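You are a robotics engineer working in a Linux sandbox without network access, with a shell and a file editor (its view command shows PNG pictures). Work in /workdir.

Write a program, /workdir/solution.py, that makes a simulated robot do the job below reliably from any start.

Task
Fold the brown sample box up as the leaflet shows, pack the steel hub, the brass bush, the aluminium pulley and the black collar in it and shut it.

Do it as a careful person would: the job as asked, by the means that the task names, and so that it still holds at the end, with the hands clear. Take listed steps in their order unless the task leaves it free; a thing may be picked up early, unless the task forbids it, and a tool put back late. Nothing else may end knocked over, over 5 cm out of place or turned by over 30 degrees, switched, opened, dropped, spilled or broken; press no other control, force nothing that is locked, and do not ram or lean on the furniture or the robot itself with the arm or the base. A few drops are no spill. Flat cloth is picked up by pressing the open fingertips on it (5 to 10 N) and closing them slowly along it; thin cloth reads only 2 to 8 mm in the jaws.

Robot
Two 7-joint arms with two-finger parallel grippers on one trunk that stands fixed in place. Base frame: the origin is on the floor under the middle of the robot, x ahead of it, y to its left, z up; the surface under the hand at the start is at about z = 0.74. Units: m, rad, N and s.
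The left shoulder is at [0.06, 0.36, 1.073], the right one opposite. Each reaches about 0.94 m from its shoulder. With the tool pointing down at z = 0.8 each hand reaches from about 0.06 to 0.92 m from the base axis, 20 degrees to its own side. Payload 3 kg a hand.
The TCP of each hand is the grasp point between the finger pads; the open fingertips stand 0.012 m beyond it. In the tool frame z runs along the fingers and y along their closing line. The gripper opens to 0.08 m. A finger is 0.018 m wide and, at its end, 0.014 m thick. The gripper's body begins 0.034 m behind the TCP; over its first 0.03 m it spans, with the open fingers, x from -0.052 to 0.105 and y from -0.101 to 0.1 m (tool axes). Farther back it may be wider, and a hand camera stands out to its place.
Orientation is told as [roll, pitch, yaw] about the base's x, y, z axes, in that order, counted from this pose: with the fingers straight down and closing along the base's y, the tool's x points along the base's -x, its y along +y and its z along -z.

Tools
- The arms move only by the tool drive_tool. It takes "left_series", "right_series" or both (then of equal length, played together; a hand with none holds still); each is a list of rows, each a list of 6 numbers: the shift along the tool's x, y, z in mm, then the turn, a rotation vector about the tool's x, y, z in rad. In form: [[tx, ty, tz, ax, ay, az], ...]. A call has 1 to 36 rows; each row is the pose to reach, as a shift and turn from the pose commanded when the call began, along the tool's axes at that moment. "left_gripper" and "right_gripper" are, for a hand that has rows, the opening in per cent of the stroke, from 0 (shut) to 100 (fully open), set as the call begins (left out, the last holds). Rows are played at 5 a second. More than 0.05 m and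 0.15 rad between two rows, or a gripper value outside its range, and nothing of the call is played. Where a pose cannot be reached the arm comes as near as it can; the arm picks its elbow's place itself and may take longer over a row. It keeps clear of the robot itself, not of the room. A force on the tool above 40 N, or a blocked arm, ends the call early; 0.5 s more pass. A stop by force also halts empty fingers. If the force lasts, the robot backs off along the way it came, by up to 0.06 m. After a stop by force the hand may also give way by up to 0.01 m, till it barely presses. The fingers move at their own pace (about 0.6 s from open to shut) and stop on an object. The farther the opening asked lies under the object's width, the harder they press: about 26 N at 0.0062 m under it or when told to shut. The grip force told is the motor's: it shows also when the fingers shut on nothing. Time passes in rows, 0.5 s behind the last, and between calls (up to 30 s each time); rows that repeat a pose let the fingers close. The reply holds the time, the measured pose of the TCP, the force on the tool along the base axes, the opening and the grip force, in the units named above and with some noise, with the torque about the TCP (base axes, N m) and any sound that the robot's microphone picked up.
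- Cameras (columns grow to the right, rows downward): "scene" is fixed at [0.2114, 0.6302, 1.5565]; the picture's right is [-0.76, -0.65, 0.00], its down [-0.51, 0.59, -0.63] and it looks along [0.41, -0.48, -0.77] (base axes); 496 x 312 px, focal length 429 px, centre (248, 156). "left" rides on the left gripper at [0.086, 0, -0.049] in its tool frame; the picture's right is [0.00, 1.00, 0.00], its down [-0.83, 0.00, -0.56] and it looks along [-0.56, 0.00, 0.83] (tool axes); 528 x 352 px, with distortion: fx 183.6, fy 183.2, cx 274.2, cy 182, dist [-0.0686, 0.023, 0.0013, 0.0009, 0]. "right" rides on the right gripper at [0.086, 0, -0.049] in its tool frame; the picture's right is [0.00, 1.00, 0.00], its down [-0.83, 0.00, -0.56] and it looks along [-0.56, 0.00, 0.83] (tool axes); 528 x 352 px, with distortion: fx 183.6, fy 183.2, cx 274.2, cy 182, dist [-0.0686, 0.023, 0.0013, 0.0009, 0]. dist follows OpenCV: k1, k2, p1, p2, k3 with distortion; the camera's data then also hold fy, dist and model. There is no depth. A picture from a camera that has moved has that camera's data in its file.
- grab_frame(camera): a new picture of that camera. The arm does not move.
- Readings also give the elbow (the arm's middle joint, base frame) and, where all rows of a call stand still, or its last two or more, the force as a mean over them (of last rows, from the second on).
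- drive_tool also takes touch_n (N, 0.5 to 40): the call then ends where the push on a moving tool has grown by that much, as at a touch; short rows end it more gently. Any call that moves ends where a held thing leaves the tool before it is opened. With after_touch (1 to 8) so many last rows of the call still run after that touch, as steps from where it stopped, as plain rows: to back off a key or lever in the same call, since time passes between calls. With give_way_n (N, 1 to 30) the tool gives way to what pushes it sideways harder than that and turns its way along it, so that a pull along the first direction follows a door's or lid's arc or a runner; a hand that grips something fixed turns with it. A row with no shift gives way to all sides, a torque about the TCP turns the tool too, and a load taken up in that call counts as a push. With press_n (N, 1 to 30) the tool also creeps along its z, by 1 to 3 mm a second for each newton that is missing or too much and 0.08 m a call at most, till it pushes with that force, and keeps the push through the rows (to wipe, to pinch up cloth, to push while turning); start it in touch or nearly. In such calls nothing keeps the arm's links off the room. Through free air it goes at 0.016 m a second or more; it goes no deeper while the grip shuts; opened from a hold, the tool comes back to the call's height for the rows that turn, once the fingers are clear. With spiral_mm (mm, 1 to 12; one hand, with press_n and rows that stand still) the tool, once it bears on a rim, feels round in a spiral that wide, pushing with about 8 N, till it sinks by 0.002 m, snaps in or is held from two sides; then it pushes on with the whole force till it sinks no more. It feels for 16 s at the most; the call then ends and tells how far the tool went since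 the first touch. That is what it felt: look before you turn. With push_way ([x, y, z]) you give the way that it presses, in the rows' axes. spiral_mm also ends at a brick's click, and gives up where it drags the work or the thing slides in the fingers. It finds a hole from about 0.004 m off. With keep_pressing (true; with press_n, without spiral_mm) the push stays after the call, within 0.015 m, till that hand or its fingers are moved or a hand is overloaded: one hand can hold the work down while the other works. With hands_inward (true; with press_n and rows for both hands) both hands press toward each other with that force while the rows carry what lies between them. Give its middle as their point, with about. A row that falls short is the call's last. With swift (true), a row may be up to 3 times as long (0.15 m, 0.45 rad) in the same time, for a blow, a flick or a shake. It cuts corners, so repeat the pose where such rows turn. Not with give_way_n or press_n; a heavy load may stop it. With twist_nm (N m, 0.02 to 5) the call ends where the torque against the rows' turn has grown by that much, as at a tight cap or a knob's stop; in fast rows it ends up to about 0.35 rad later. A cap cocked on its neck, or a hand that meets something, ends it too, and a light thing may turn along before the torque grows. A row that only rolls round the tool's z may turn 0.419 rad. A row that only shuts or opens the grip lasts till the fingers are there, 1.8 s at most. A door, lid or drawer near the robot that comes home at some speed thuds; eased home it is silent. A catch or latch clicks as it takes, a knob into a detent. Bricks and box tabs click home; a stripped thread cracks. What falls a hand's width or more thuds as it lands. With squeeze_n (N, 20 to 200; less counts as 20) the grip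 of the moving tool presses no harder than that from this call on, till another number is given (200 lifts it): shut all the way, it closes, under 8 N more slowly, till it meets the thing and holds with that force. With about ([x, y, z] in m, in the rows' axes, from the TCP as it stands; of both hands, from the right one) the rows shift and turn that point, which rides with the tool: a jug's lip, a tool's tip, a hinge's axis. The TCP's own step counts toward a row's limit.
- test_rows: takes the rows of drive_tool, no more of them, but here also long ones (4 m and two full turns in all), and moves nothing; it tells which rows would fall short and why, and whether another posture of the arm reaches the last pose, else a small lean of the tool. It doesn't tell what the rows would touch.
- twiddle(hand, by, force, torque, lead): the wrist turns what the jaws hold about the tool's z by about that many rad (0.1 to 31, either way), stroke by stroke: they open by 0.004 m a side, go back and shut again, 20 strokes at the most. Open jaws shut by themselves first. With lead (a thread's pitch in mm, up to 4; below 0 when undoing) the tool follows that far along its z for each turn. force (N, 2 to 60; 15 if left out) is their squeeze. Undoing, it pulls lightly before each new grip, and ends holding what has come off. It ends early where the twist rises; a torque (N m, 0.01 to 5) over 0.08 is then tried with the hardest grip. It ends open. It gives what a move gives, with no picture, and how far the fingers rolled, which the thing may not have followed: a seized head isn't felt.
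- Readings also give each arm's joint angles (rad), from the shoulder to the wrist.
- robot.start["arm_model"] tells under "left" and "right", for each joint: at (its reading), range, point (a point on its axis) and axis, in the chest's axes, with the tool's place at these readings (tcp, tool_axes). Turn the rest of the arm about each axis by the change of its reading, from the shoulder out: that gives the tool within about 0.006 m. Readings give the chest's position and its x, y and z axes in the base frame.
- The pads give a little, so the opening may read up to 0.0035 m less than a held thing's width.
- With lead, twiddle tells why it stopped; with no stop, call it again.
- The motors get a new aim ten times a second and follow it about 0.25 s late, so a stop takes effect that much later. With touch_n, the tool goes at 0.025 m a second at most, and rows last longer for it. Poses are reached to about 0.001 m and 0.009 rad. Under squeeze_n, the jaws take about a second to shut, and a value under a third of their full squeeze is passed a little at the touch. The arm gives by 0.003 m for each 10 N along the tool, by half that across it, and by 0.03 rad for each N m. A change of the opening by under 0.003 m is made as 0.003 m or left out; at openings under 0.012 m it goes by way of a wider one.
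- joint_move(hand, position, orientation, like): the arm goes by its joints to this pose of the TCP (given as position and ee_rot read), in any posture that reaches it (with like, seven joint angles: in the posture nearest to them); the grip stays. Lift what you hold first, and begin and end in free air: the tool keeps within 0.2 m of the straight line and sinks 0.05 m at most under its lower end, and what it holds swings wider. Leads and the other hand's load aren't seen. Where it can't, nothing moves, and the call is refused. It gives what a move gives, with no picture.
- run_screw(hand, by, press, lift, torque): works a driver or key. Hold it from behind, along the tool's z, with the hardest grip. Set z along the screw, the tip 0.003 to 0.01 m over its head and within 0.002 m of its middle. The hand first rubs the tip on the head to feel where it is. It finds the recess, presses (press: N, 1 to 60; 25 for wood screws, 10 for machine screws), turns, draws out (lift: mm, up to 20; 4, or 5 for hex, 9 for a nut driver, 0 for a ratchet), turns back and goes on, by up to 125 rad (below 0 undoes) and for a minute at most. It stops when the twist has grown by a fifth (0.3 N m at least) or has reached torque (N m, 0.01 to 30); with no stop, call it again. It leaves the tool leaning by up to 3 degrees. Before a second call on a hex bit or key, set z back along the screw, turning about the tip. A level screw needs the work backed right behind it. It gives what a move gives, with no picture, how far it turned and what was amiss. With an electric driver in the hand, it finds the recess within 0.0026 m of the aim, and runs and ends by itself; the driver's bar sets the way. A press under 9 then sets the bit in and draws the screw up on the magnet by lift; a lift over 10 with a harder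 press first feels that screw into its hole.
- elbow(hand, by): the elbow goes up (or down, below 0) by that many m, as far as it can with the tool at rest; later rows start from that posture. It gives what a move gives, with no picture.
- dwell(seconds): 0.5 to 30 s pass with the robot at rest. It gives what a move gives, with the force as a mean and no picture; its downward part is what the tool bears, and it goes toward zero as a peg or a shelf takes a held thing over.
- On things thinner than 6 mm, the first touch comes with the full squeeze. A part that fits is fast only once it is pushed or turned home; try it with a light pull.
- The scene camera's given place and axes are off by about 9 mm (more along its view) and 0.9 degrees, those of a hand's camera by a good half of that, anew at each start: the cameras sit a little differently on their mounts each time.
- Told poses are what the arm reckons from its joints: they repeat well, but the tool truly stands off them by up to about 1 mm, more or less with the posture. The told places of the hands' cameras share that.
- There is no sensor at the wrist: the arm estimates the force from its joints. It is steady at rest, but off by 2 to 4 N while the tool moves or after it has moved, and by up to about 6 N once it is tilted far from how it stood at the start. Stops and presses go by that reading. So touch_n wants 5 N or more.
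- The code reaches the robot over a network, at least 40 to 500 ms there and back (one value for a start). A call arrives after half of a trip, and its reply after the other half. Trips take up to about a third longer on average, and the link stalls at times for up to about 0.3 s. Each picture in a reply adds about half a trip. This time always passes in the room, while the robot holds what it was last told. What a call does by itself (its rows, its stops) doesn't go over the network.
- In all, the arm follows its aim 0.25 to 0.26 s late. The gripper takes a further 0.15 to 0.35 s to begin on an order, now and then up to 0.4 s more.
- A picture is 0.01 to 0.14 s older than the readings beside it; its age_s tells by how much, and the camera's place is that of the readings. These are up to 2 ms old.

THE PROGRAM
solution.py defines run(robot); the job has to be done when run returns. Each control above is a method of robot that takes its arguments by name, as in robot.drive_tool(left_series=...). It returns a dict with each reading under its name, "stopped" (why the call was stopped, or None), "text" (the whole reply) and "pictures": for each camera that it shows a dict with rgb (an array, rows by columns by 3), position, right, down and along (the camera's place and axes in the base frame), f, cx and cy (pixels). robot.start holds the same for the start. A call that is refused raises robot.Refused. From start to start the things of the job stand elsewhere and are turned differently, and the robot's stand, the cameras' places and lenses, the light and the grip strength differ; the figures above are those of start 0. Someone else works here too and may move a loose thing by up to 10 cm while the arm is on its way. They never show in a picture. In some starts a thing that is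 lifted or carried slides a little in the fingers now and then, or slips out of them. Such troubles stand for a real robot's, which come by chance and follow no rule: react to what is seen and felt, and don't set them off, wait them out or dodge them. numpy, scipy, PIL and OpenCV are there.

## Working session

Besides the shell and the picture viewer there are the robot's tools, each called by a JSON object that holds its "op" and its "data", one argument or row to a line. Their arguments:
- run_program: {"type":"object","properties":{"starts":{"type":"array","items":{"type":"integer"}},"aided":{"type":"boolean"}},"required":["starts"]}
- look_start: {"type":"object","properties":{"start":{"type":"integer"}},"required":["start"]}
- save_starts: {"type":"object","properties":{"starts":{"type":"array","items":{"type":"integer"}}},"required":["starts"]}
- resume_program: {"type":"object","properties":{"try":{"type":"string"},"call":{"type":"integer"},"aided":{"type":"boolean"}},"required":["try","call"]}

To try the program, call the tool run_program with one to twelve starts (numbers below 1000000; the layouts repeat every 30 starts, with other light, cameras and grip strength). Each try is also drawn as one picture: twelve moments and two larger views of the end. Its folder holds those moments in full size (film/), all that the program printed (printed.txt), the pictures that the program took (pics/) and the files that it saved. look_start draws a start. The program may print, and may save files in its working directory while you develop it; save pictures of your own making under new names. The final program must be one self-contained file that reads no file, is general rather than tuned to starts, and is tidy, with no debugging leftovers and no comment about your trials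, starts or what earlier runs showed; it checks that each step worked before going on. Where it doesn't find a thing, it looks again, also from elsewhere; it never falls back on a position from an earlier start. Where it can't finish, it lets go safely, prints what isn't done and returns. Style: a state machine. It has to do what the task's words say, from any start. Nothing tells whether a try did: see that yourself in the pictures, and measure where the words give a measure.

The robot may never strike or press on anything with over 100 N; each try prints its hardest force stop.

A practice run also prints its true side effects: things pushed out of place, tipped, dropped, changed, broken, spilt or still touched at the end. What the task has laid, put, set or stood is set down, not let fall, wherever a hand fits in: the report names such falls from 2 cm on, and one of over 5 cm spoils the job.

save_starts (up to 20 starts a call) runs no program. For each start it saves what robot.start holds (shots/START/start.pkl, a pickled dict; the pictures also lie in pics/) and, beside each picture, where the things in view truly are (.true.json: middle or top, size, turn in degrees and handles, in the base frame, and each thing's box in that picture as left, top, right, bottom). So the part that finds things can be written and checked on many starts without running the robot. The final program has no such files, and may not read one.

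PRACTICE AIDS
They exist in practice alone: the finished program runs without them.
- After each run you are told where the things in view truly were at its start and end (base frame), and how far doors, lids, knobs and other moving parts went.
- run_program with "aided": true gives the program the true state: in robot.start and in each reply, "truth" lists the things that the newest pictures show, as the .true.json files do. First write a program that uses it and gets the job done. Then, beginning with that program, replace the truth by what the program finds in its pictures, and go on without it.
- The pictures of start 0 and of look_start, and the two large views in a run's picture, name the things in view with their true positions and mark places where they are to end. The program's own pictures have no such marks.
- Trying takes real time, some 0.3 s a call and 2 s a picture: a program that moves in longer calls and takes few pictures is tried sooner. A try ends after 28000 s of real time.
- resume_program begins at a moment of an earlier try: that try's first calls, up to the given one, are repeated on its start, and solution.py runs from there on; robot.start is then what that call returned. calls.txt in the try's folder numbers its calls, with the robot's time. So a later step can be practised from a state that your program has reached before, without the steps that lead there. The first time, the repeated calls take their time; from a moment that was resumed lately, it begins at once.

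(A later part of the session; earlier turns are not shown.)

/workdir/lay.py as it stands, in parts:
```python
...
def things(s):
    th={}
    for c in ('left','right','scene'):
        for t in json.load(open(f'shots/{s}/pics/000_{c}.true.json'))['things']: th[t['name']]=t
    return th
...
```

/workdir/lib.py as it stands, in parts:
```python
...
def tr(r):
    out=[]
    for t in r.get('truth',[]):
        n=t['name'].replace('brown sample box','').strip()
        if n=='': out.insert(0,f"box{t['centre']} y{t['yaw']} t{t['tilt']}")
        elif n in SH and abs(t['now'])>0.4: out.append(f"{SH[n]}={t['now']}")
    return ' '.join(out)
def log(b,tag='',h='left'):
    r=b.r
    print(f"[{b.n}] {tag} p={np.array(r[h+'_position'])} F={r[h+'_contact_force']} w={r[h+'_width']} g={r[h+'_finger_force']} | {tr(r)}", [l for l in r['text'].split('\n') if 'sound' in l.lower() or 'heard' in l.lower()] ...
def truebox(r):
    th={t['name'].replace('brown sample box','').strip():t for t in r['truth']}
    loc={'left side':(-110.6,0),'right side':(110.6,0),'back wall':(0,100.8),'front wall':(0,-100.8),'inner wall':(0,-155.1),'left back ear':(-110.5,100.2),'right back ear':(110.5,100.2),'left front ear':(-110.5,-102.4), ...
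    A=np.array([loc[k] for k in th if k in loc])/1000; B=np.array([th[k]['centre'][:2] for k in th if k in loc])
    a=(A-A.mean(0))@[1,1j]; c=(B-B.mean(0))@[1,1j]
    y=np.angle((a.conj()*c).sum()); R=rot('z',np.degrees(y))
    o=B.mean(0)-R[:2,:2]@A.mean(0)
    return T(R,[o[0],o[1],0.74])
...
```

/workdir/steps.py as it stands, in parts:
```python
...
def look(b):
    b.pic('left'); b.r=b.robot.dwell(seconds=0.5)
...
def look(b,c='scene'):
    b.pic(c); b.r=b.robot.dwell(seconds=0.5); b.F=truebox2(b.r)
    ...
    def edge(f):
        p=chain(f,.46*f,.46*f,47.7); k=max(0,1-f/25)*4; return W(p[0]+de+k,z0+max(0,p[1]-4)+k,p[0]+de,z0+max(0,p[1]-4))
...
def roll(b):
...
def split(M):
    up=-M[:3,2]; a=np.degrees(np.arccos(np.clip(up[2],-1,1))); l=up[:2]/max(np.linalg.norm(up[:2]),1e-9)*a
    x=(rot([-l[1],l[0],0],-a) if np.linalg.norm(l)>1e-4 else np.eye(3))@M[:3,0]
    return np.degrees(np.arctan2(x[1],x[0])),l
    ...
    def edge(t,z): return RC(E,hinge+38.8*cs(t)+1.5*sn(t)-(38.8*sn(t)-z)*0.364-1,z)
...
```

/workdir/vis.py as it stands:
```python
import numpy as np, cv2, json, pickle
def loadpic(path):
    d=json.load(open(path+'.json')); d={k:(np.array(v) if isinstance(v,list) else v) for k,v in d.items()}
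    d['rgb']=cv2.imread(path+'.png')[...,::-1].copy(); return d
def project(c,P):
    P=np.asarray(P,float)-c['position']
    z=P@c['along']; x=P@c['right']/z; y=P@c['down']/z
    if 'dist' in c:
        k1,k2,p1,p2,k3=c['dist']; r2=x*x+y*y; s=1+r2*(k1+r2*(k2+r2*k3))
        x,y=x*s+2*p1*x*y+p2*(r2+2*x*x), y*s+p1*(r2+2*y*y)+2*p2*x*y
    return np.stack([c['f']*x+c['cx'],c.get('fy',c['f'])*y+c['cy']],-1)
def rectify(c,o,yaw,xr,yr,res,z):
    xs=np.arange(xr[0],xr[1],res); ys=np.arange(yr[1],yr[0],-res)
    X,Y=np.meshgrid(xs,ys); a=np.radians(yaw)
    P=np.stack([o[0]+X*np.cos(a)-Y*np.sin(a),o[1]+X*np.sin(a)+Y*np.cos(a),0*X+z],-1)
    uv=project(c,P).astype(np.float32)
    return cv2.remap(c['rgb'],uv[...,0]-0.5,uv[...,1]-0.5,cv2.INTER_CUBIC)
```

View /workdir/v/all.png

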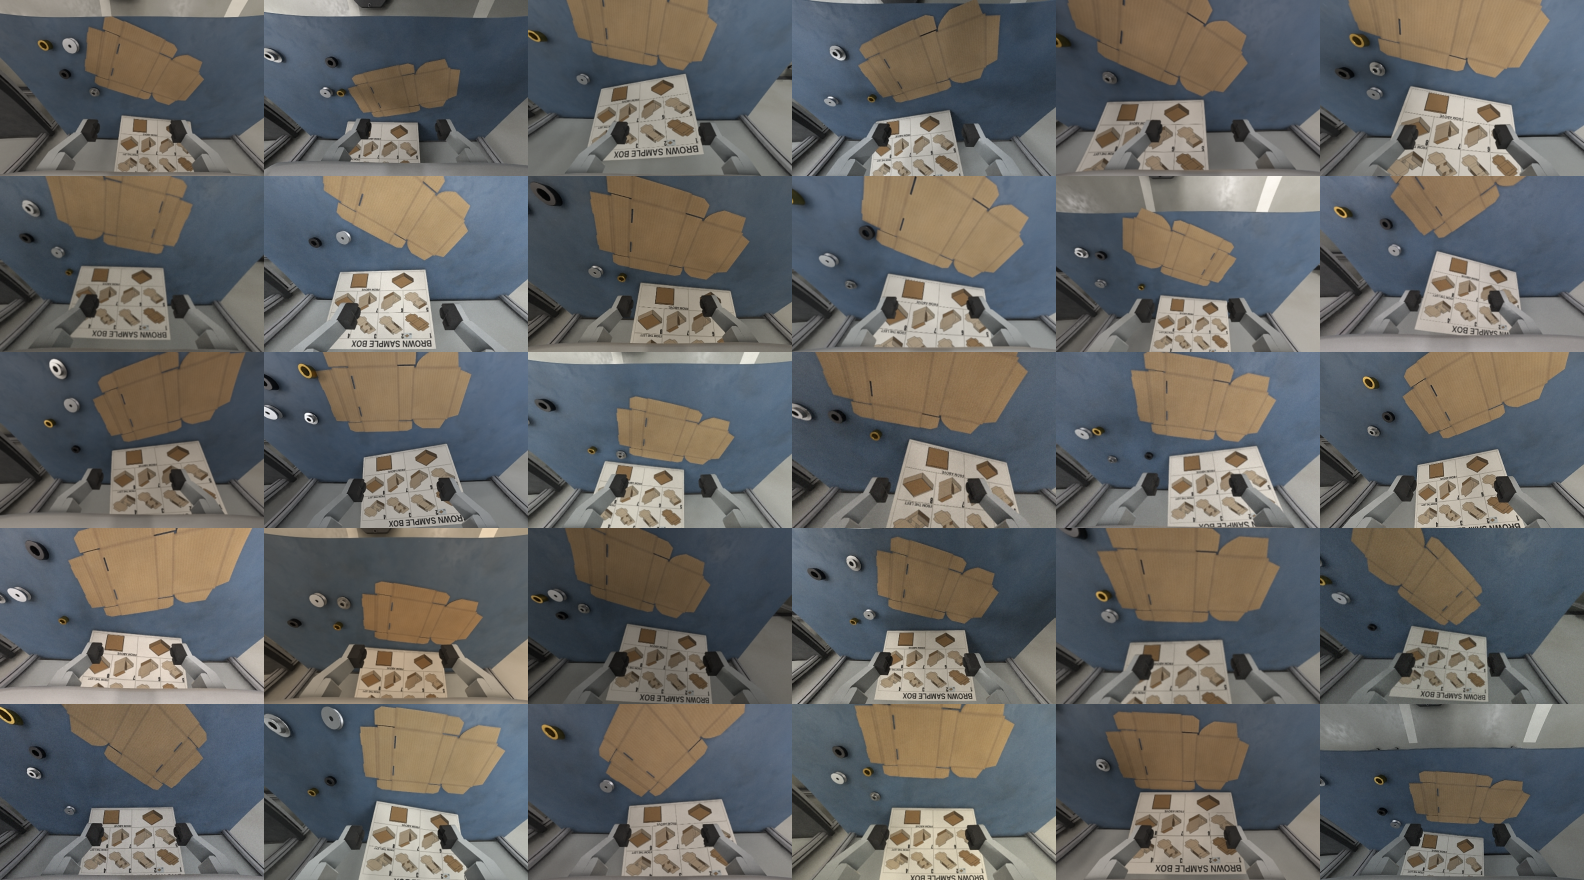

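```bash
cd /workdir && python3 -c "
from lay import *
import collections
d=collections.defaultdict(set)
for s in range(30):
    for n,t in things(s).items():
        if 'size' in t and ('box ' not in n or 'inside' in n): d[n].add(tuple(t['size']))
for k,v in d.items(): print(k,sorted(v))
import pickle
r=pickle.load(open('runs/078_start23/rec.pkl','rb'))
print(r[0]['pic']['rgb'][120:140,400:440].reshape(-1,3).mean(0), r[0]['pic']['rgb'][110:130,270:290].reshape(-1,3).mean(0))
p=pickle.load(open('shots/23/start.pkl','rb')); print(p.keys()); a=p['pictures']['left']['rgb']; b=loadpic('shots/23/pics/000_left')['rgb']; print(np.abs(a.astype(int)-b).max(), a[100:120,400:440].reshape(-1,3).mean(0))
for s in (0,7,19,23): 
    c=loadpic(f'shots/{s}/pics/000_left'); print(c['f'],c['fy'],c['cx'],c['cy'],c['dist'],c['rgb'].shape)
"

```

```text
brown sample box [(0.173, 0.153, 0.003)]
steel hub [(0.048, 0.048, 0.02)]
brown sample box inside [(0.146, 0.116)]
brass bush [(0.032, 0.032, 0.021)]
aluminium pulley [(0.048, 0.048, 0.02)]
black collar [(0.04, 0.04, 0.017)]
leaflet [(0.42, 0.193, 0.265)]
[ 81.1575   99.88625 116.28   ] [137.0075 117.0525  86.6175]
dict_keys(['stopped', 'text', 'clock', 'left_position', 'left_ee_rot', 'left_contact_force', 'left_ft_torque', 'left_width', 'left_finger_force', 'left_joint angles', 'left_elbow', 'right_position', 'right_ee_rot', 'right_contact_force', 'right_ft_torque', 'right_width', 'right_finger_force', 'right_joint angles', 'right_elbow', 'chest position', 'chest axes', 'pictures', 'arm_model'])
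0 [ 71.70375  88.8575  103.705  ]
183.6 183.2 274.2 182.0 [-0.0686  0.023   0.0013  0.0009  0.    ] (352, 528, 3)
183.6 183.2 274.2 182.0 [-0.0686  0.023   0.0013  0.0009  0.    ] (352, 528, 3)
183.6 183.2 274.2 182.0 [-0.0686  0.023   0.0013  0.0009  0.    ] (352, 528, 3)
183.6 183.2 274.2 182.0 [-0.0686  0.023   0.0013  0.0009  0.    ] (352, 528, 3)
```

```bash
mkdir -p /workdir/src && cd /workdir/src && cat > a_geometry.py <<'E'
"""Folds the sample box, packs the four turned parts in it and shuts it.

Lengths are in mm, angles in degrees and forces in N. The table frame is the base frame
raised to the table top. The box frame lies under the middle of the box's base, with x
toward its right side and y toward its lid. The job itself is the state machine `Job`.
"""
import cv2
import numpy as np
from scipy.optimize import least_squares
from scipy.spatial.transform import Rotation

HANDS = ('left', 'right')
OTHER = {'left': 'right', 'right': 'left'}
TABLE_TOP = np.array([0.0, 0.0, 740.0])
X, Y, Z = np.eye(3)
TABLE = np.eye(4)


class Setback(Exception):
    """A step did not go as planned; it may be tried again after a fresh look."""


# ---------------------------------------------------------------- geometry

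def sin(angle):
    return np.sin(np.radians(angle))


def cos(angle):
    return np.cos(np.radians(angle))


def unit(angle):
    return np.array([cos(angle), sin(angle)])


def bearing(vector):
    return np.degrees(np.arctan2(vector[1], vector[0]))


def spin(axis, angle):
    """Rotation matrix about a unit axis."""
    cross = np.array([[0, -axis[2], axis[1]], [axis[2], 0, -axis[0]], [-axis[1], axis[0], 0]])
    return np.eye(3) + sin(angle) * cross + (1 - cos(angle)) * cross @ cross


def frame(rotation=np.eye(3), origin=(0, 0, 0)):
    matrix = np.eye(4)
    matrix[:3, :3], matrix[:3, 3] = rotation, origin
    return matrix


def flat(x, y, yaw=0.0):
    """A frame that lies on the table."""
    return frame(spin(Z, yaw), (x, y, 0))


def pivot(point, axis, angle):
    """The motion that turns space about an axis through a point."""
    rotation = spin(axis, angle)
    return frame(rotation, point - rotation @ point)


def carry(matrix, points):
    """Applies a frame to points in space, or to points on the table."""
    points = np.asarray(points, float)
    size = points.shape[-1]
    return points @ matrix[:size, :size].T + matrix[:size, 3]


def apart(first, second):
    """Distance and angle between two poses."""
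    turn = Rotation.from_matrix(first[:3, :3].T @ second[:3, :3]).magnitude()
    return np.linalg.norm(first[:3, 3] - second[:3, 3]), np.degrees(turn)


def between(first, second, share):
    turn = Rotation.from_matrix(first[:3, :3].T @ second[:3, :3]).as_rotvec()
    return frame(first[:3, :3] @ Rotation.from_rotvec(share * turn).as_matrix(),
                 first[:3, 3] + share * (second[:3, 3] - first[:3, 3]))


E
cat > b_box.py <<'E'
# ---------------------------------------------------------------- the box

CARD = 3.0                       # thickness; the creases lie half way through it
HALF_X, HALF_Y = 86.5, 76.6      # the creases round the base
WALL, WALL_TOP, INNER = 48.1, 6.7, 47.7
SIDE, WING, FLAP, LID = 48.5, 38.8, 38.8, 143.0
EAR_Y, WING_X = 73.2, 82.2
LID_Y = HALF_Y + WALL
FLAP_Y = LID_Y + LID
INNER_Y = LID_Y + WALL_TOP


def mirrored(half):
    """A whole outline from its right half."""
    return half + [(-x, y) for x, y in reversed(half)]


def panel_table():
    """name: (parent, a point of the crease, bearing from it across the panel, outline when flat)"""
    panels = {
        'base': (None, (0, 0), 0, mirrored([(HALF_X, -HALF_Y), (HALF_X, HALF_Y)])),
        'front': ('base', (0, -HALF_Y), -90, mirrored([(86.5, -LID_Y), (86.5, -HALF_Y)])),
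        'top': ('front', (0, -LID_Y), -90, mirrored([(81.5, -INNER_Y), (81.5, -LID_Y)])),
        'inner': ('top', (0, -INNER_Y), -90, mirrored([(81.5, -176), (81.5, -INNER_Y)])),
        'back': ('base', (0, HALF_Y), 90, mirrored([(86.5, HALF_Y), (86.5, LID_Y)])),
        'lid': ('back', (0, LID_Y), 90, mirrored([(WING_X, LID_Y), (WING_X, FLAP_Y)])),
        'flap': ('lid', (0, FLAP_Y), 90, mirrored([(76, FLAP_Y), (76, 295), (64, 306.5)])),
    }
    paired = {
        'side': ('base', (HALF_X, 0), 0, [(HALF_X, -EAR_Y), (135, -EAR_Y), (135, EAR_Y), (HALF_X, EAR_Y)]),
        'front ear': ('side', (0, -EAR_Y), -90, [(89, -132), (122, -132), (132, -122), (132, -EAR_Y), (89, -EAR_Y)]),
        'back ear': ('side', (0, EAR_Y), 90, [(89, EAR_Y), (132, EAR_Y), (132, 118), (122, 128), (89, 128)]),
        'wing': ('lid', (WING_X, 0), 0, [(WING_X, 131), (100, 137), (114, 152), (121, 174), (121, 245),
                                         (WING_X, 262)]),
    }
    for hand, sign in zip(HANDS, (-1, 1)):
        for name, (parent, (x, y), across, outline) in paired.items():
            panels[f'{hand} {name}'] = (f'{hand} {parent}' if parent in paired else parent, (sign * x, y),
                                        across if sign > 0 else 180 - across,
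                                        [(sign * u, v) for u, v in outline[::sign]])
    return panels


PANELS = panel_table()
POSE = ('x', 'y', 'yaw')
CREASES = tuple(PANELS)[1:]


def new_box(x, y, yaw):
    """A box is a dict of its pose and of the angle of each crease, 0 when flat."""
    return dict(zip(POSE, (x, y, yaw)), **dict.fromkeys(CREASES, 0.0))


def box_frame(box):
    return flat(box['x'], box['y'], box['yaw'])


def panel_frames(box):
    """For each panel the frame that takes its flat outline to where it is now."""
    frames = {'base': box_frame(box)}
    for name in CREASES:
        parent, crease, across, _ = PANELS[name]
        frames[name] = frames[parent] @ pivot(np.array([*crease, CARD / 2]),
                                              (sin(across), -cos(across), 0), box[name])
    return np.array(list(frames.values()))


def edge_samples(spacing=7.0):
    """Points along the upper and lower rims of all panels: (panel number, point, direction)."""
    samples = []
    for number, (*_, outline) in enumerate(PANELS.values()):
        for start, end in zip(np.array(outline), np.roll(outline, -1, axis=0)):
            length = np.linalg.norm(end - start)
            count = max(1, int(length / spacing))
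            samples += [(number, (*(start + (k + 0.5) / count * (end - start)), z), (*(end - start) / length, 0))
                        for k in range(count) for z in (0, CARD)]
    return map(np.array, zip(*samples))


def half_spaces(outline):
    """A panel as rows (normal, offset): inside it, normal . point + offset <= 0."""
    corners = np.array(outline)
    normals = (np.roll(corners, -1, axis=0) - corners)[:, ::-1] * (1, -1)
    rows = [(*normal, 0, -normal @ corner) for normal, corner in zip(normals, corners)]
    return np.array(rows + [(0, 0, -1, 0), (0, 0, 1, -CARD)])


EDGE_PANEL, EDGE_POINT, EDGE_WAY = edge_samples()
SOLIDS = [half_spaces(outline) for *_, outline in PANELS.values()]
CORNERS = [np.array([(x, y, z) for x, y in outline for z in (0, CARD)]) for *_, outline in PANELS.values()]


def edge_points(frames, chosen=slice(None)):
    own = frames[EDGE_PANEL[chosen]]
    return np.einsum('nij,nj->ni', own[:, :3, :3], EDGE_POINT[chosen]) + own[:, :3, 3]


def first_hit(frames, eye, points):
    """How far behind each point the ray from the eye through it first meets card (inf: never)."""
    reach = np.linalg.norm(points - eye, axis=1)
    ways = (points - eye) / reach[:, None]
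    nearest = np.full(len(points), np.inf)
    for matrix, solid in zip(frames, SOLIDS):
        planes = solid @ np.linalg.inv(matrix)
        rate = ways @ planes[:, :3].T + 1e-12
        crossing = -(planes[:, :3] @ eye + planes[:, 3]) / rate
        enter = np.where(rate < 0, crossing, 0).max(axis=1)
        leave = np.where(rate > 0, crossing, np.inf).min(axis=1)
        nearest = np.where(enter < leave, np.minimum(nearest, enter), nearest)
    return nearest - reach


E
cat > c_vision.py <<'E'
# ---------------------------------------------------------------- seeing the box

CARD_TINT, TABLE_TINT = 0.12, -0.05   # (red - blue) / (red + blue): over this card, under that table


class Camera:
    """What is learnt about a hand's camera: its colour balance and how it sits on its mount."""

    def __init__(self):
        self.balance = None
        self.mount = np.zeros(6)


class View:
    """One picture, freed of its distortion and colour cast."""

    def __init__(self, camera, picture):
        self.camera = camera
        self.told = frame(np.column_stack([picture[axis] for axis in ('right', 'down', 'along')]),
                          1000 * np.array(picture['position']) - TABLE_TOP)
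        self.focal = np.array([picture['f'], picture['fy']])
        self.centre = np.array([picture['cx'], picture['cy']]) - 0.5
        lens = np.array([[self.focal[0], 0, self.centre[0]], [0, self.focal[1], self.centre[1]], [0, 0, 1]])
        rgb = cv2.undistort(picture['rgb'].astype(np.float32), lens, np.array(picture['dist'], float)) + 2
        if camera.balance is None:
            camera.balance = self.finger_colour(rgb)
        self.rgb = cv2.GaussianBlur(rgb / camera.balance, (0, 0), 0.6)
        red, blue = self.rgb[..., 0], self.rgb[..., 2]
        self.tint = (red - blue) / (red + blue)
        self.shade = np.log(self.rgb.mean(axis=2))
        smooth = cv2.GaussianBlur(self.tint, (0, 0), 1.0)
        self.evidence = (smooth > CARD_TINT).astype(np.float32) - (smooth < TABLE_TINT)

    def finger_colour(self, rgb):
        """The colour of the grey links of the open fingers, which serves as white."""
        patches = []
        for side in (-1, 1):
            u, v = (self.centre + self.focal * (0.80 * side, 0.75)).astype(int)
            patches.append(rgb[v - 10:v + 10, u - 10:u + 10].reshape(-1, 3))
        pixels = np.concatenate(patches)
        return np.median(pixels / pixels.mean(axis=1, keepdims=True), axis=0).astype(np.float32)

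    def place(self, mount=None):
        mount = self.camera.mount if mount is None else mount
        return self.told @ frame(Rotation.from_rotvec(mount[3:], degrees=True).as_matrix(), mount[:3])

    def project(self, points, mount=None):
        place = self.place(mount)
        local = (points - place[:3, 3]) @ place[:3, :3]
        return local[..., :2] / np.maximum(local[..., 2:], 5.0) * self.focal + self.centre

    def holds(self, pixels, border=0):
        limit = np.array(self.tint.shape[::-1]) - 1 - border
        return ((pixels >= border) & (pixels <= limit)).all(axis=-1)


def sample(image, pixels):
    return cv2.remap(image, pixels.astype(np.float32), None, cv2.INTER_LINEAR, borderMode=cv2.BORDER_REPLICATE)


def silhouette(view, box):
    mask = np.zeros(view.tint.shape, np.uint8)
    corners = [carry(matrix, points) for matrix, points in zip(panel_frames(box), CORNERS)]
    pixels = np.round(8 * view.project(np.concatenate(corners))).astype(np.int32)
    for panel in np.split(pixels, np.cumsum([len(points) for points in corners])[:-1]):
        cv2.fillConvexPoly(mask, cv2.convexHull(panel), 1, shift=3)
    return mask


def overlap(views, box):
    """Card pixels less table pixels that the box would cover."""
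    return sum(float(view.evidence[silhouette(view, box) > 0].sum()) for view in views)


def climb(score, values, keys, steps):
    """Pattern search: changes one value at a time while the score grows."""
    best = score(values)
    for step in steps:
        improved = True
        while improved:
            improved = False
            for key in keys:
                for sign in (1, -1):
                    trial = {**values, key: values[key] + sign * step * (0.4 if key == 'yaw' else 1)}
                    result = score(trial)
                    if result > best:
                        best, values, improved = result, trial, True
                        break
    return values, best


def contours(view, box):
    """The rim samples that bound the box in a view.

    Gives their numbers, pixels and outward normals, and whether the table lies behind them.
    """
    frames = panel_frames(box)
    eye = view.place()[:3, 3]
    points = edge_points(frames)
    ways = np.einsum('nij,nj->ni', frames[EDGE_PANEL, :3, :3], EDGE_WAY)
    aside = np.cross(points - eye, ways)
    aside /= np.linalg.norm(aside, axis=1, keepdims=True)
    behind = [first_hit(frames, eye, points + sign * 0.25 * aside) for sign in (1, -1)]
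    aside[behind[1] > behind[0]] *= -1
    pixels = view.project(points)
    chosen = np.flatnonzero((np.maximum(*behind) > 7) & (np.abs(np.minimum(*behind)) < 4) & view.holds(pixels, 6))
    points, pixels, aside = points[chosen], pixels[chosen], aside[chosen]
    normals = (view.project(points + ways[chosen]) - pixels)[:, ::-1] * (1, -1)
    normals *= np.sign(((view.project(points + aside) - pixels) * normals).sum(axis=1, keepdims=True))
    normals /= np.linalg.norm(normals, axis=1, keepdims=True) + 1e-9
    pixel_size = np.linalg.norm(points - eye, axis=1, keepdims=True) / view.focal[0]
    free = np.isinf(first_hit(frames, eye, points + 3 * pixel_size * aside)) & np.isinf(np.maximum(*behind)[chosen])
    return chosen, pixels, normals, free


def border_offsets(view, pixels, normals, reach):
    """How far along each normal card gives way to table; nan where it doesn't."""
    offsets = np.arange(-reach - 2.5, reach + 2.6, 0.5)
    tints = sample(view.tint, pixels[:, None] + offsets[:, None] * normals[:, None])
    inside, outside = tints[:, :-10], tints[:, 10:]
    contrast = np.where((inside > CARD_TINT) & (outside < TABLE_TINT), tints[:, 3:-7] - tints[:, 7:-3], 0)
    rows, best = np.arange(len(pixels)), contrast.argmax(axis=1)
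    window = tints[rows[:, None], best[:, None] + np.arange(11)]
    share = np.clip((window - window[:, -1:]) / (window[:, :1] - window[:, -1:] + 1e-6), 0, 1)
    found = offsets[best] + 0.5 * (share.sum(axis=1) - 0.5) - 0.25
    return np.where(contrast[rows, best] > 0.05, found, np.nan)


def matches(view, box, reach):
    """The rim samples whose edge was found: (numbers, found pixels, normals), and how many were sought."""
    chosen, pixels, normals, free = contours(view, box)
    chosen, pixels, normals = chosen[free], pixels[free], normals[free]
    if not len(chosen):
        return (chosen, pixels, normals), 0
    offsets = border_offsets(view, pixels, normals, reach)
    good = np.isfinite(offsets)
    return (chosen[good], (pixels + offsets[:, None] * normals)[good], normals[good]), len(chosen)


def refine(views, box, keys, cameras=(), reaches=(7, 3, 2)):
    """Fits the named values, and the mounts of the given cameras, to the edges in the views.

    Gives the box and the share of its outline that lies on an edge.
    """
    spread = np.array([50.0] * len(keys) + [4, 4, 4, 0.5, 0.5, 0.5] * len(cameras))
    prior = np.array([box[key] for key in keys] + [0.0] * 6 * len(cameras))
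    values = np.concatenate([prior[:len(keys)]] + [camera.mount for camera in cameras])

    def misses(trial, found):
        frames = panel_frames({**box, **dict(zip(keys, trial))})
        mounts = dict(zip(cameras, trial[len(keys):].reshape(-1, 6)))
        return np.concatenate([
            ((view.project(edge_points(frames, chosen), mounts.get(view.camera)) - pixels) * normals).sum(axis=1)
            for view, (chosen, pixels, normals) in zip(views, found)])

    for reach in reaches:
        found, sought = zip(*(matches(view, box, reach) for view in views))
        values = least_squares(lambda trial: np.append(misses(trial, found), (trial - prior) / spread), values,
                               loss='soft_l1', f_scale=reach / 5, max_nfev=15).x
        box = {**box, **dict(zip(keys, values))}
        for camera, mount in zip(cameras, values[len(keys):].reshape(-1, 6)):
            camera.mount = mount
    return box, (np.abs(misses(values, found)) < 1.5).sum() / max(sum(sought), 50)


E
cd .. && cat > eye.py <<'E'
import glob
exec(''.join(open(f).read() for f in sorted(glob.glob('/workdir/src/[a-d]_*.py'))))
E
cat > v/cal.py <<'E'
import sys,pickle,time; sys.path.insert(0,'/workdir')
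from eye import *
import lib
np.set_printoptions(precision=2,suppress=True,linewidth=200)
acc=[]
for s in (23,10,2):
    r=pickle.load(open(f'/workdir/runs/078_start{s}/rec.pkl','rb'))
    F=lib.truebox(dict(truth=r[0]['truth']+r[3]['truth'])); tr=new_box(F[0,3]*1000,F[1,3]*1000,bearing(F[:2,0]))
    cams={h:Camera() for h in HANDS}; V=[View(cams[x['h']],x['pic']) for x in r]
    t=time.time()
    best=max((climb(lambda b:overlap(V[:2],b),new_box(520,260,a),POSE,(40,20)) for a in range(0,360,60)),key=lambda x:x[1])[0]
    b,_=climb(lambda b:overlap(V[:2],b),best,POSE,(10,5,2.5)); e=lambda b:np.array([(b[k]-tr[k]+180)%360-180 for k in POSE])
    print(s,cams['left'].balance,'coarse',e(b),time.time()-t)
    b,q=refine(V[:2],b,POSE); print(' survey',e(b),q)
    L=[V[0]]+V[2:]
    b,q=refine(L,b,POSE,[cams['left']],(10,7,3,2)); print(' calib',e(b),q,cams['left'].mount,time.time()-t)
    for v in L:
        c,q=refine([v],b,POSE); print('   single',e(c),round(q,2))
    xs,ys=np.meshgrid(np.arange(-150,150,.5),np.arange(320,-195,-.5)); P=carry(box_frame(b),np.stack([xs,ys,0*xs+3],-1))
    for v in L[1:]:
        uv=v.project(P); d=np.linalg.norm(P-v.place()[:3,3],axis=-1); h=v.place()[2,3]
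        w=v.holds(uv,3)*(h/d)**6/d**2*((uv[...,1]<240)|(abs(uv[...,0]-274)<60))
        im=sample(v.rgb,uv); im/=np.median(im[(w>0)&(sample(v.tint,uv)>.15)]); acc.append((im*w[...,None],w))
im=sum(a for a,_ in acc)/(sum(w for _,w in acc)[...,None]+1e-20); im=np.clip(im*150,0,255).astype(np.uint8)[...,::-1].copy()
np.save('/workdir/v/avg.npy',im)
E
python3 v/cal.py; cat > v/ov.py <<'E'
import sys; sys.path.insert(0,'/workdir')
from eye import *
im=np.load('/workdir/v/avg.npy'); k=2
im=cv2.resize(im,None,fx=k,fy=k,interpolation=cv2.INTER_CUBIC)
px=lambda x,y:(int(round(((x+150)*2*k+(k-1)/2)*8)),int(round(((320-y)*2*k+(k-1)/2)*8)))
for *_,o in PANELS.values():
    for p in o: cv2.circle(im,px(*p),16,(0,0,255),-1,cv2.LINE_AA,3)
for y in range(-190,320,10): cv2.line(im,px(140,y),px(144+4*(y%50==0),y),(255,255,255),1,8,3)
for x in range(0,150,10):
    for y in (315,-188): cv2.line(im,px(x,y),px(x,y+3+3*(x%50==0)),(255,255,255),1,8,3)
im=im[:,600:]; h=im.shape[0]//2
cv2.imwrite('/workdir/v/ov.png',np.hstack([im[:h],im[h:2*h]]))
E
python3 v/ov.py
```

```text
23 [0.98 1.02 1.  ] coarse [-0.58 -7.27 -0.3 ] 0.27404165267944336
 survey [ 5.44 -8.16 -1.18] 0.4166666666666667
 calib [0.67 1.66 0.11] 0.7698072805139187 [ 5.13 -3.35  2.76  0.2   0.73  0.11] 0.6571462154388428
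   single [-0.5   0.42  0.09] 0.76
   single [0.74 1.45 0.04] 0.91
   single [0.87 1.87 0.12] 0.74
   single [0.54 1.72 0.07] 0.68
   single [0.32 1.59 0.26] 0.85
10 [1.01 1.01 0.98] coarse [ 4.13 -1.08 -0.39] 0.2859222888946533
 survey [ 3.69  1.01 -0.18] 0.5580246913580247
 calib [1.06 1.45 0.25] 0.8525345622119815 [ 2.34 -1.07  2.64  0.46  0.34  0.09] 0.6574959754943848
   single [0.16 0.59 0.31] 0.91
   single [1.28 1.28 0.25] 0.87
   single [1.18 1.94 0.33] 0.78
   single [0.88 1.07 0.19] 0.75
   single [0.99 1.7  0.2 ] 0.95
2 [0.99 1.01 1.  ] coarse [ 2.51 -0.87  0.3 ] 0.24590635299682617
 survey [ 5.2  -2.12 -0.1 ] 0.6839622641509434
 calib [ 1.39 -1.44  2.02] 0.8662674650698603 [-2.55 -1.65 -1.96  0.5   0.89 -1.88] 0.5785918235778809
   single [ 1.39 -2.28  1.97] 0.95
   single [ 1.53 -1.53  2.17] 0.84
   single [ 1.46 -0.45  1.95] 0.89
   single [ 1.14 -1.4   1.81] 0.79
   single [ 1.26 -1.48  2.06] 0.9
```

View /workdir/v/ov.png

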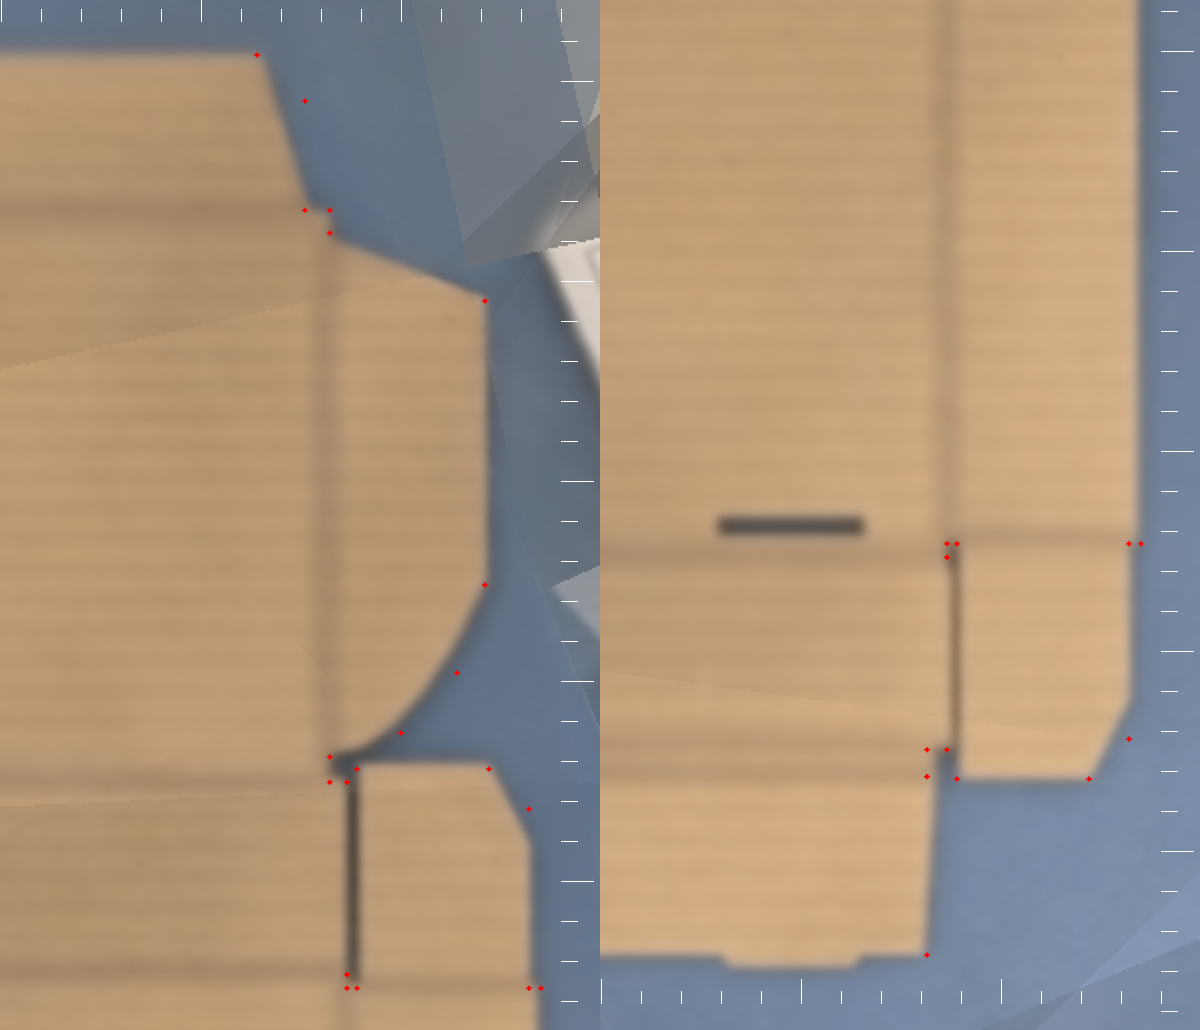

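```bash
cd /workdir && python3 - <<'E'
import re
s=open('src/b_box.py').read()
s=s.replace("mirrored([(81.5, -INNER_Y), (81.5, -LID_Y)])","mirrored([(83.7, -INNER_Y), (84, -LID_Y)])")
s=s.replace("mirrored([(81.5, -176), (81.5, -INNER_Y)])","[(-81.3, -177), (-63, -180), (63, -180), (81.3, -177), (83.7, -INNER_Y), (-83.7, -INNER_Y)]")
s=s.replace("[(-81.3, -177), (-63, -180), (63, -180), (81.3, -177), (83.7, -INNER_Y), (-83.7, -INNER_Y)]","mirrored([(81.3, -177.5), (83.7, -INNER_Y)])")
s=s.replace("mirrored([(76, FLAP_Y), (76, 295), (64, 306.5)])","mirrored([(77.5, FLAP_Y), (65.5, 306.5)])")
s=s.replace("[(89, -132), (122, -132), (132, -122), (132, -EAR_Y), (89, -EAR_Y)]","[(90, -132.5), (122.5, -132.5), (132.3, -113.5), (132.3, -EAR_Y), (90, -EAR_Y)]")
s=s.replace("[(89, EAR_Y), (132, EAR_Y), (132, 118), (122, 128), (89, 128)]","[(90, EAR_Y), (132.3, EAR_Y), (132.3, 109), (122.5, 128.5), (90, 128.5)]")
s=s.replace("""[(WING_X, 131), (100, 137), (114, 152), (121, 174), (121, 245),
                                         (WING_X, 262)]""","""[(WING_X, 130.5), (93, 134), (104, 144), (114, 158), (121.3, 173),
                                         (121.3, 244.5), (WING_X, 261)]""")
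s=s.replace("(135, -EAR_Y), (135, EAR_Y)","(134.7, -EAR_Y), (134.7, EAR_Y)")
open('src/b_box.py','w').write(s)
E
python3 v/cal.py | grep -v single; python3 v/ov.py; python3 - <<'E'
import numpy as np
im=np.load('/workdir/v/avg.npy').astype(float)[...,::-1]; t=(im[...,0]-im[...,2])/(im[...,0]+im[...,2]+1)
xs=np.arange(-150,150,.5); ys=np.arange(320,-195,-.5)
def cross(prof,co):
    lv=(prof[0]+prof[-1])/2; i=np.flatnonzero((prof[:-1]>lv)!=(prof[1:]>lv))[0]; return round(co[i]+(lv-prof[i])/(prof[i+1]-prof[i])*(co[i+1]-co[i]),1)
def ey(x0,x1,y):
    r=(abs(ys-y)<6); return cross(t[r][:,(abs(xs)>x0)&(abs(xs)<x1)].mean(1),ys[r])
def ex(y0,y1,x):
    return [cross(t[(ys>y0)&(ys<y1)][:,abs(xs-s*x)<6].mean(0),xs[abs(xs-s*x)<6]) for s in (-1,1)]
print('flap',ey(0,55,306),'bear',ey(108,120,128),'fear',ey(95,118,-132),'inner',ey(0,25,-177),'tab',ey(36,58,-180))
print('side',ex(-60,60,135),'wing',ex(180,240,121),'fear',ex(-108,-80,132),'bear',ex(80,105,132))
L=im.mean(2)[:,abs(xs)<25].mean(1)
for y in (267.7,124.7,76.6,-76.6,-124.6,-131.3):
    r=abs(ys-y)<3.3; print(y,ys[r][L[r].argmin()],end='; ')
L=im.mean(2)[:,(abs(xs)>35)&(abs(xs)<60)].mean(1); r=abs(ys+70)<5; w=np.maximum(L[r].max()*.8-L[r],0); print('slot',(w*ys[r]).sum()/w.sum())
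E
```

```text
23 [0.98 1.02 1.  ] coarse [-0.58 -7.27 -0.3 ] 0.22297239303588867
 survey [ 5.   -9.04 -0.61] 0.4802955665024631
 calib [0.05 1.16 0.12] 0.8428417653390743 [ 5.04 -3.62  2.7   0.17  0.75  0.05] 0.5200116634368896
10 [1.01 1.01 0.98] coarse [ 4.13 -1.08 -0.39] 0.22791767120361328
 survey [ 3.07  0.4  -0.19] 0.5786924939467313
 calib [0.49 0.63 0.07] 0.908675799086758 [ 2.4  -0.78  2.48  0.5   0.3   0.24] 0.506305456161499
2 [0.99 1.01 1.  ] coarse [2.51 1.63 0.3 ] 0.2238905429840088
 survey [ 5.31 -1.38 -0.16] 0.7188940092165899
 calib [ 1.95 -0.87  2.5 ] 0.954228855721393 [-3.4  -1.43 -2.07  0.53  1.14 -2.31] 0.5517618656158447
flap 306.8 bear 129.4 fear -133.1 inner -177.2 tab -180.2
side [np.float64(-134.6), np.float64(134.7)] wing [np.float64(-122.0), np.float64(121.8)] fear [np.float64(-132.7), np.float64(132.7)] bear [np.float64(-132.7), np.float64(132.7)]
267.7 267.5; 124.7 124.5; 76.6 77.0; -76.6 -76.5; -124.6 -124.0; -131.3 -131.0; slot -69.58302220595412
```

```bash
cd /workdir && sed -i 's/(65.5, 306.5)/(65.5, 306.8)/; s/128\.5)/129.2)/g; s/-132\.5)/-133)/g; s/132\.3/132.7/g; s/121\.3/121.7/g; s/-177\.5/-177.7/' src/b_box.py && cat > v/parts.py <<'E'
import sys; sys.path.insert(0,'/workdir')
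from lay import *
N=['steel hub','aluminium pulley','brass bush','black collar']; rows=[]
for n in N:
    c=[]
    for s in range(30):
        t=things(s)[n]
        for h in ('left','right'):
            p=loadpic(f'shots/{s}/pics/000_{h}'); uv=project(p,t['centre']); d=np.linalg.norm(np.array(t['centre'])-p['position'])
            if 40<uv[0]<488 and 30<uv[1]<230: c.append((d,s,p,uv))
    c.sort(key=lambda x:x[0]); tl=[]
    for d,s,p,uv in c[:6]+c[-2:]:
        w=int(183*0.09/d)+6; tl.append(cv2.resize(cv2.getRectSubPix(p['rgb'],(w,w),tuple(map(float,uv))),(190,190),interpolation=cv2.INTER_CUBIC))
    rows.append(np.hstack(tl))
cv2.imwrite('v/p.png',np.vstack(rows)[...,::-1])
E
python3 v/parts.py
```

```text
(no output)
```

View /workdir/v/p.png

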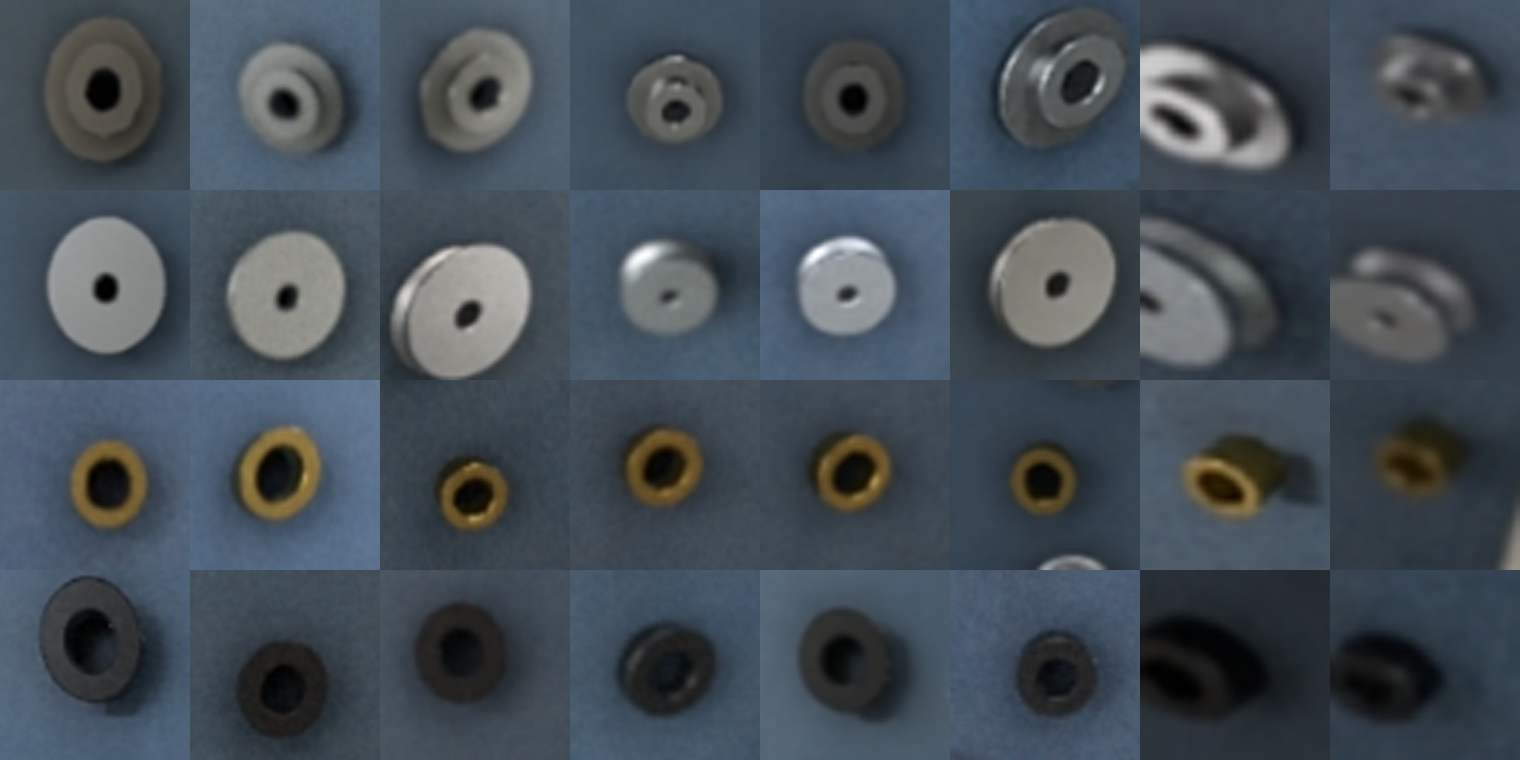

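```bash
cd /workdir && cat > v/parts2.py <<'E'
import sys; sys.path.insert(0,'/workdir')
from lay import things,loadpic
from eye import *
np.set_printoptions(precision=2,suppress=True,linewidth=220)
N={'steel hub':20,'aluminium pulley':20,'brass bush':21,'black collar':17}
a=np.arange(0,360,15); U=np.stack([cos(a),sin(a),0*a],-1); R=np.arange(1,31.)
for n,z in N.items():
    c=[]
    for s in range(30):
        t=things(s)[n]
        for h in HANDS:
            p=loadpic(f'shots/{s}/pics/000_{h}'); d=np.array(t['centre'])-p['position']
            if np.hypot(*d[:2])<0.13 and d[0]>-0.02: c.append((np.linalg.norm(d),p,t))
    c.sort(key=lambda x:x[0]); G=[]
    for d,p,t in c[:6]:
        v=View(Camera(),p); best=(0,)
        for dx in np.arange(-12,12,.7):
            for dy in np.arange(-12,12,.7):
                P=np.array([t['centre'][0]*1000+dx,t['centre'][1]*1000+dy,z])+R[:,None,None]*U
                uv=v.project(P); g=np.diff(sample(v.shade,uv).mean(1)); g2=np.diff(sample(v.tint,uv).mean(1)); sc=(g**2*R[1:]).sum()
                if sc>best[0]: best=(sc,g,g2)
        G.append(best[1:])
    G=np.array(G); print(n,len(c)); print(' r ',' '.join(f'{x:4.1f}' for x in R[1:]-.5)); print(' sh',' '.join(f'{x*100:4.0f}' for x in G[:,0].mean(0))); print(' ti',' '.join(f'{x*100:4.0f}' for x in G[:,1].mean(0)))
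E
python3 v/parts2.py
```

```text
steel hub 4
 r   1.5  2.5  3.5  4.5  5.5  6.5  7.5  8.5  9.5 10.5 11.5 12.5 13.5 14.5 15.5 16.5 17.5 18.5 19.5 20.5 21.5 22.5 23.5 24.5 25.5 26.5 27.5 28.5 29.5
 sh   12   28   45   54   49   36   23   12    6    2   -1   -3   -6   -6   -4   -1    1    1    0   -1   -3   -4   -5   -3   -2    0    2    3    3
 ti    3    4    3    2    2    1    1    0    0    0    0    0    0   -0   -0   -0   -0   -1   -1   -2   -2   -3   -3   -3   -2   -1   -1   -0   -0
aluminium pulley 5
 r   1.5  2.5  3.5  4.5  5.5  6.5  7.5  8.5  9.5 10.5 11.5 12.5 13.5 14.5 15.5 16.5 17.5 18.5 19.5 20.5 21.5 22.5 23.5 24.5 25.5 26.5 27.5 28.5 29.5
 sh   26   50   56   44   28   14    5    1    0   -0   -0    0    0   -0   -0   -0    0    0    0   -0   -2   -6  -13  -19  -17  -10   -4   -1    1
 ti    1    1    1    1    0    0    0    0    0   -0   -0   -0   -0    0    0    0   -0   -0   -0   -0   -0   -1   -2   -3   -3   -3   -2   -1   -1
brass bush 6
 r   1.5  2.5  3.5  4.5  5.5  6.5  7.5  8.5  9.5 10.5 11.5 12.5 13.5 14.5 15.5 16.5 17.5 18.5 19.5 20.5 21.5 22.5 23.5 24.5 25.5 26.5 27.5 28.5 29.5
 sh   -1   -1   -0    1    6   19   38   47   40   25   12    3   -2   -6   -9   -9   -4    0    3    3    3    3    2    2    2    2    1    1    1
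 ti    1    3    5    9   14   14    8   -1   -3   -2   -1   -1   -4   -6   -8  -10  -10   -8   -5   -2   -1   -1   -0   -0   -0   -0   -0   -0    0
black collar 7
 r   1.5  2.5  3.5  4.5  5.5  6.5  7.5  8.5  9.5 10.5 11.5 12.5 13.5 14.5 15.5 16.5 17.5 18.5 19.5 20.5 21.5 22.5 23.5 24.5 25.5 26.5 27.5 28.5 29.5
 sh   -2   -2   -1   -1    1    7   16   24   24   17    9    3    1    0    0    1    3    8   11   11    9    7    5    3    3    3    2    2    2
 ti   -0   -0    0    1    1    2    3    3    3    2    1    1    0   -0   -1   -2   -3   -4   -3   -2   -2   -1   -1   -0   -0   -0   -0   -0    0
```

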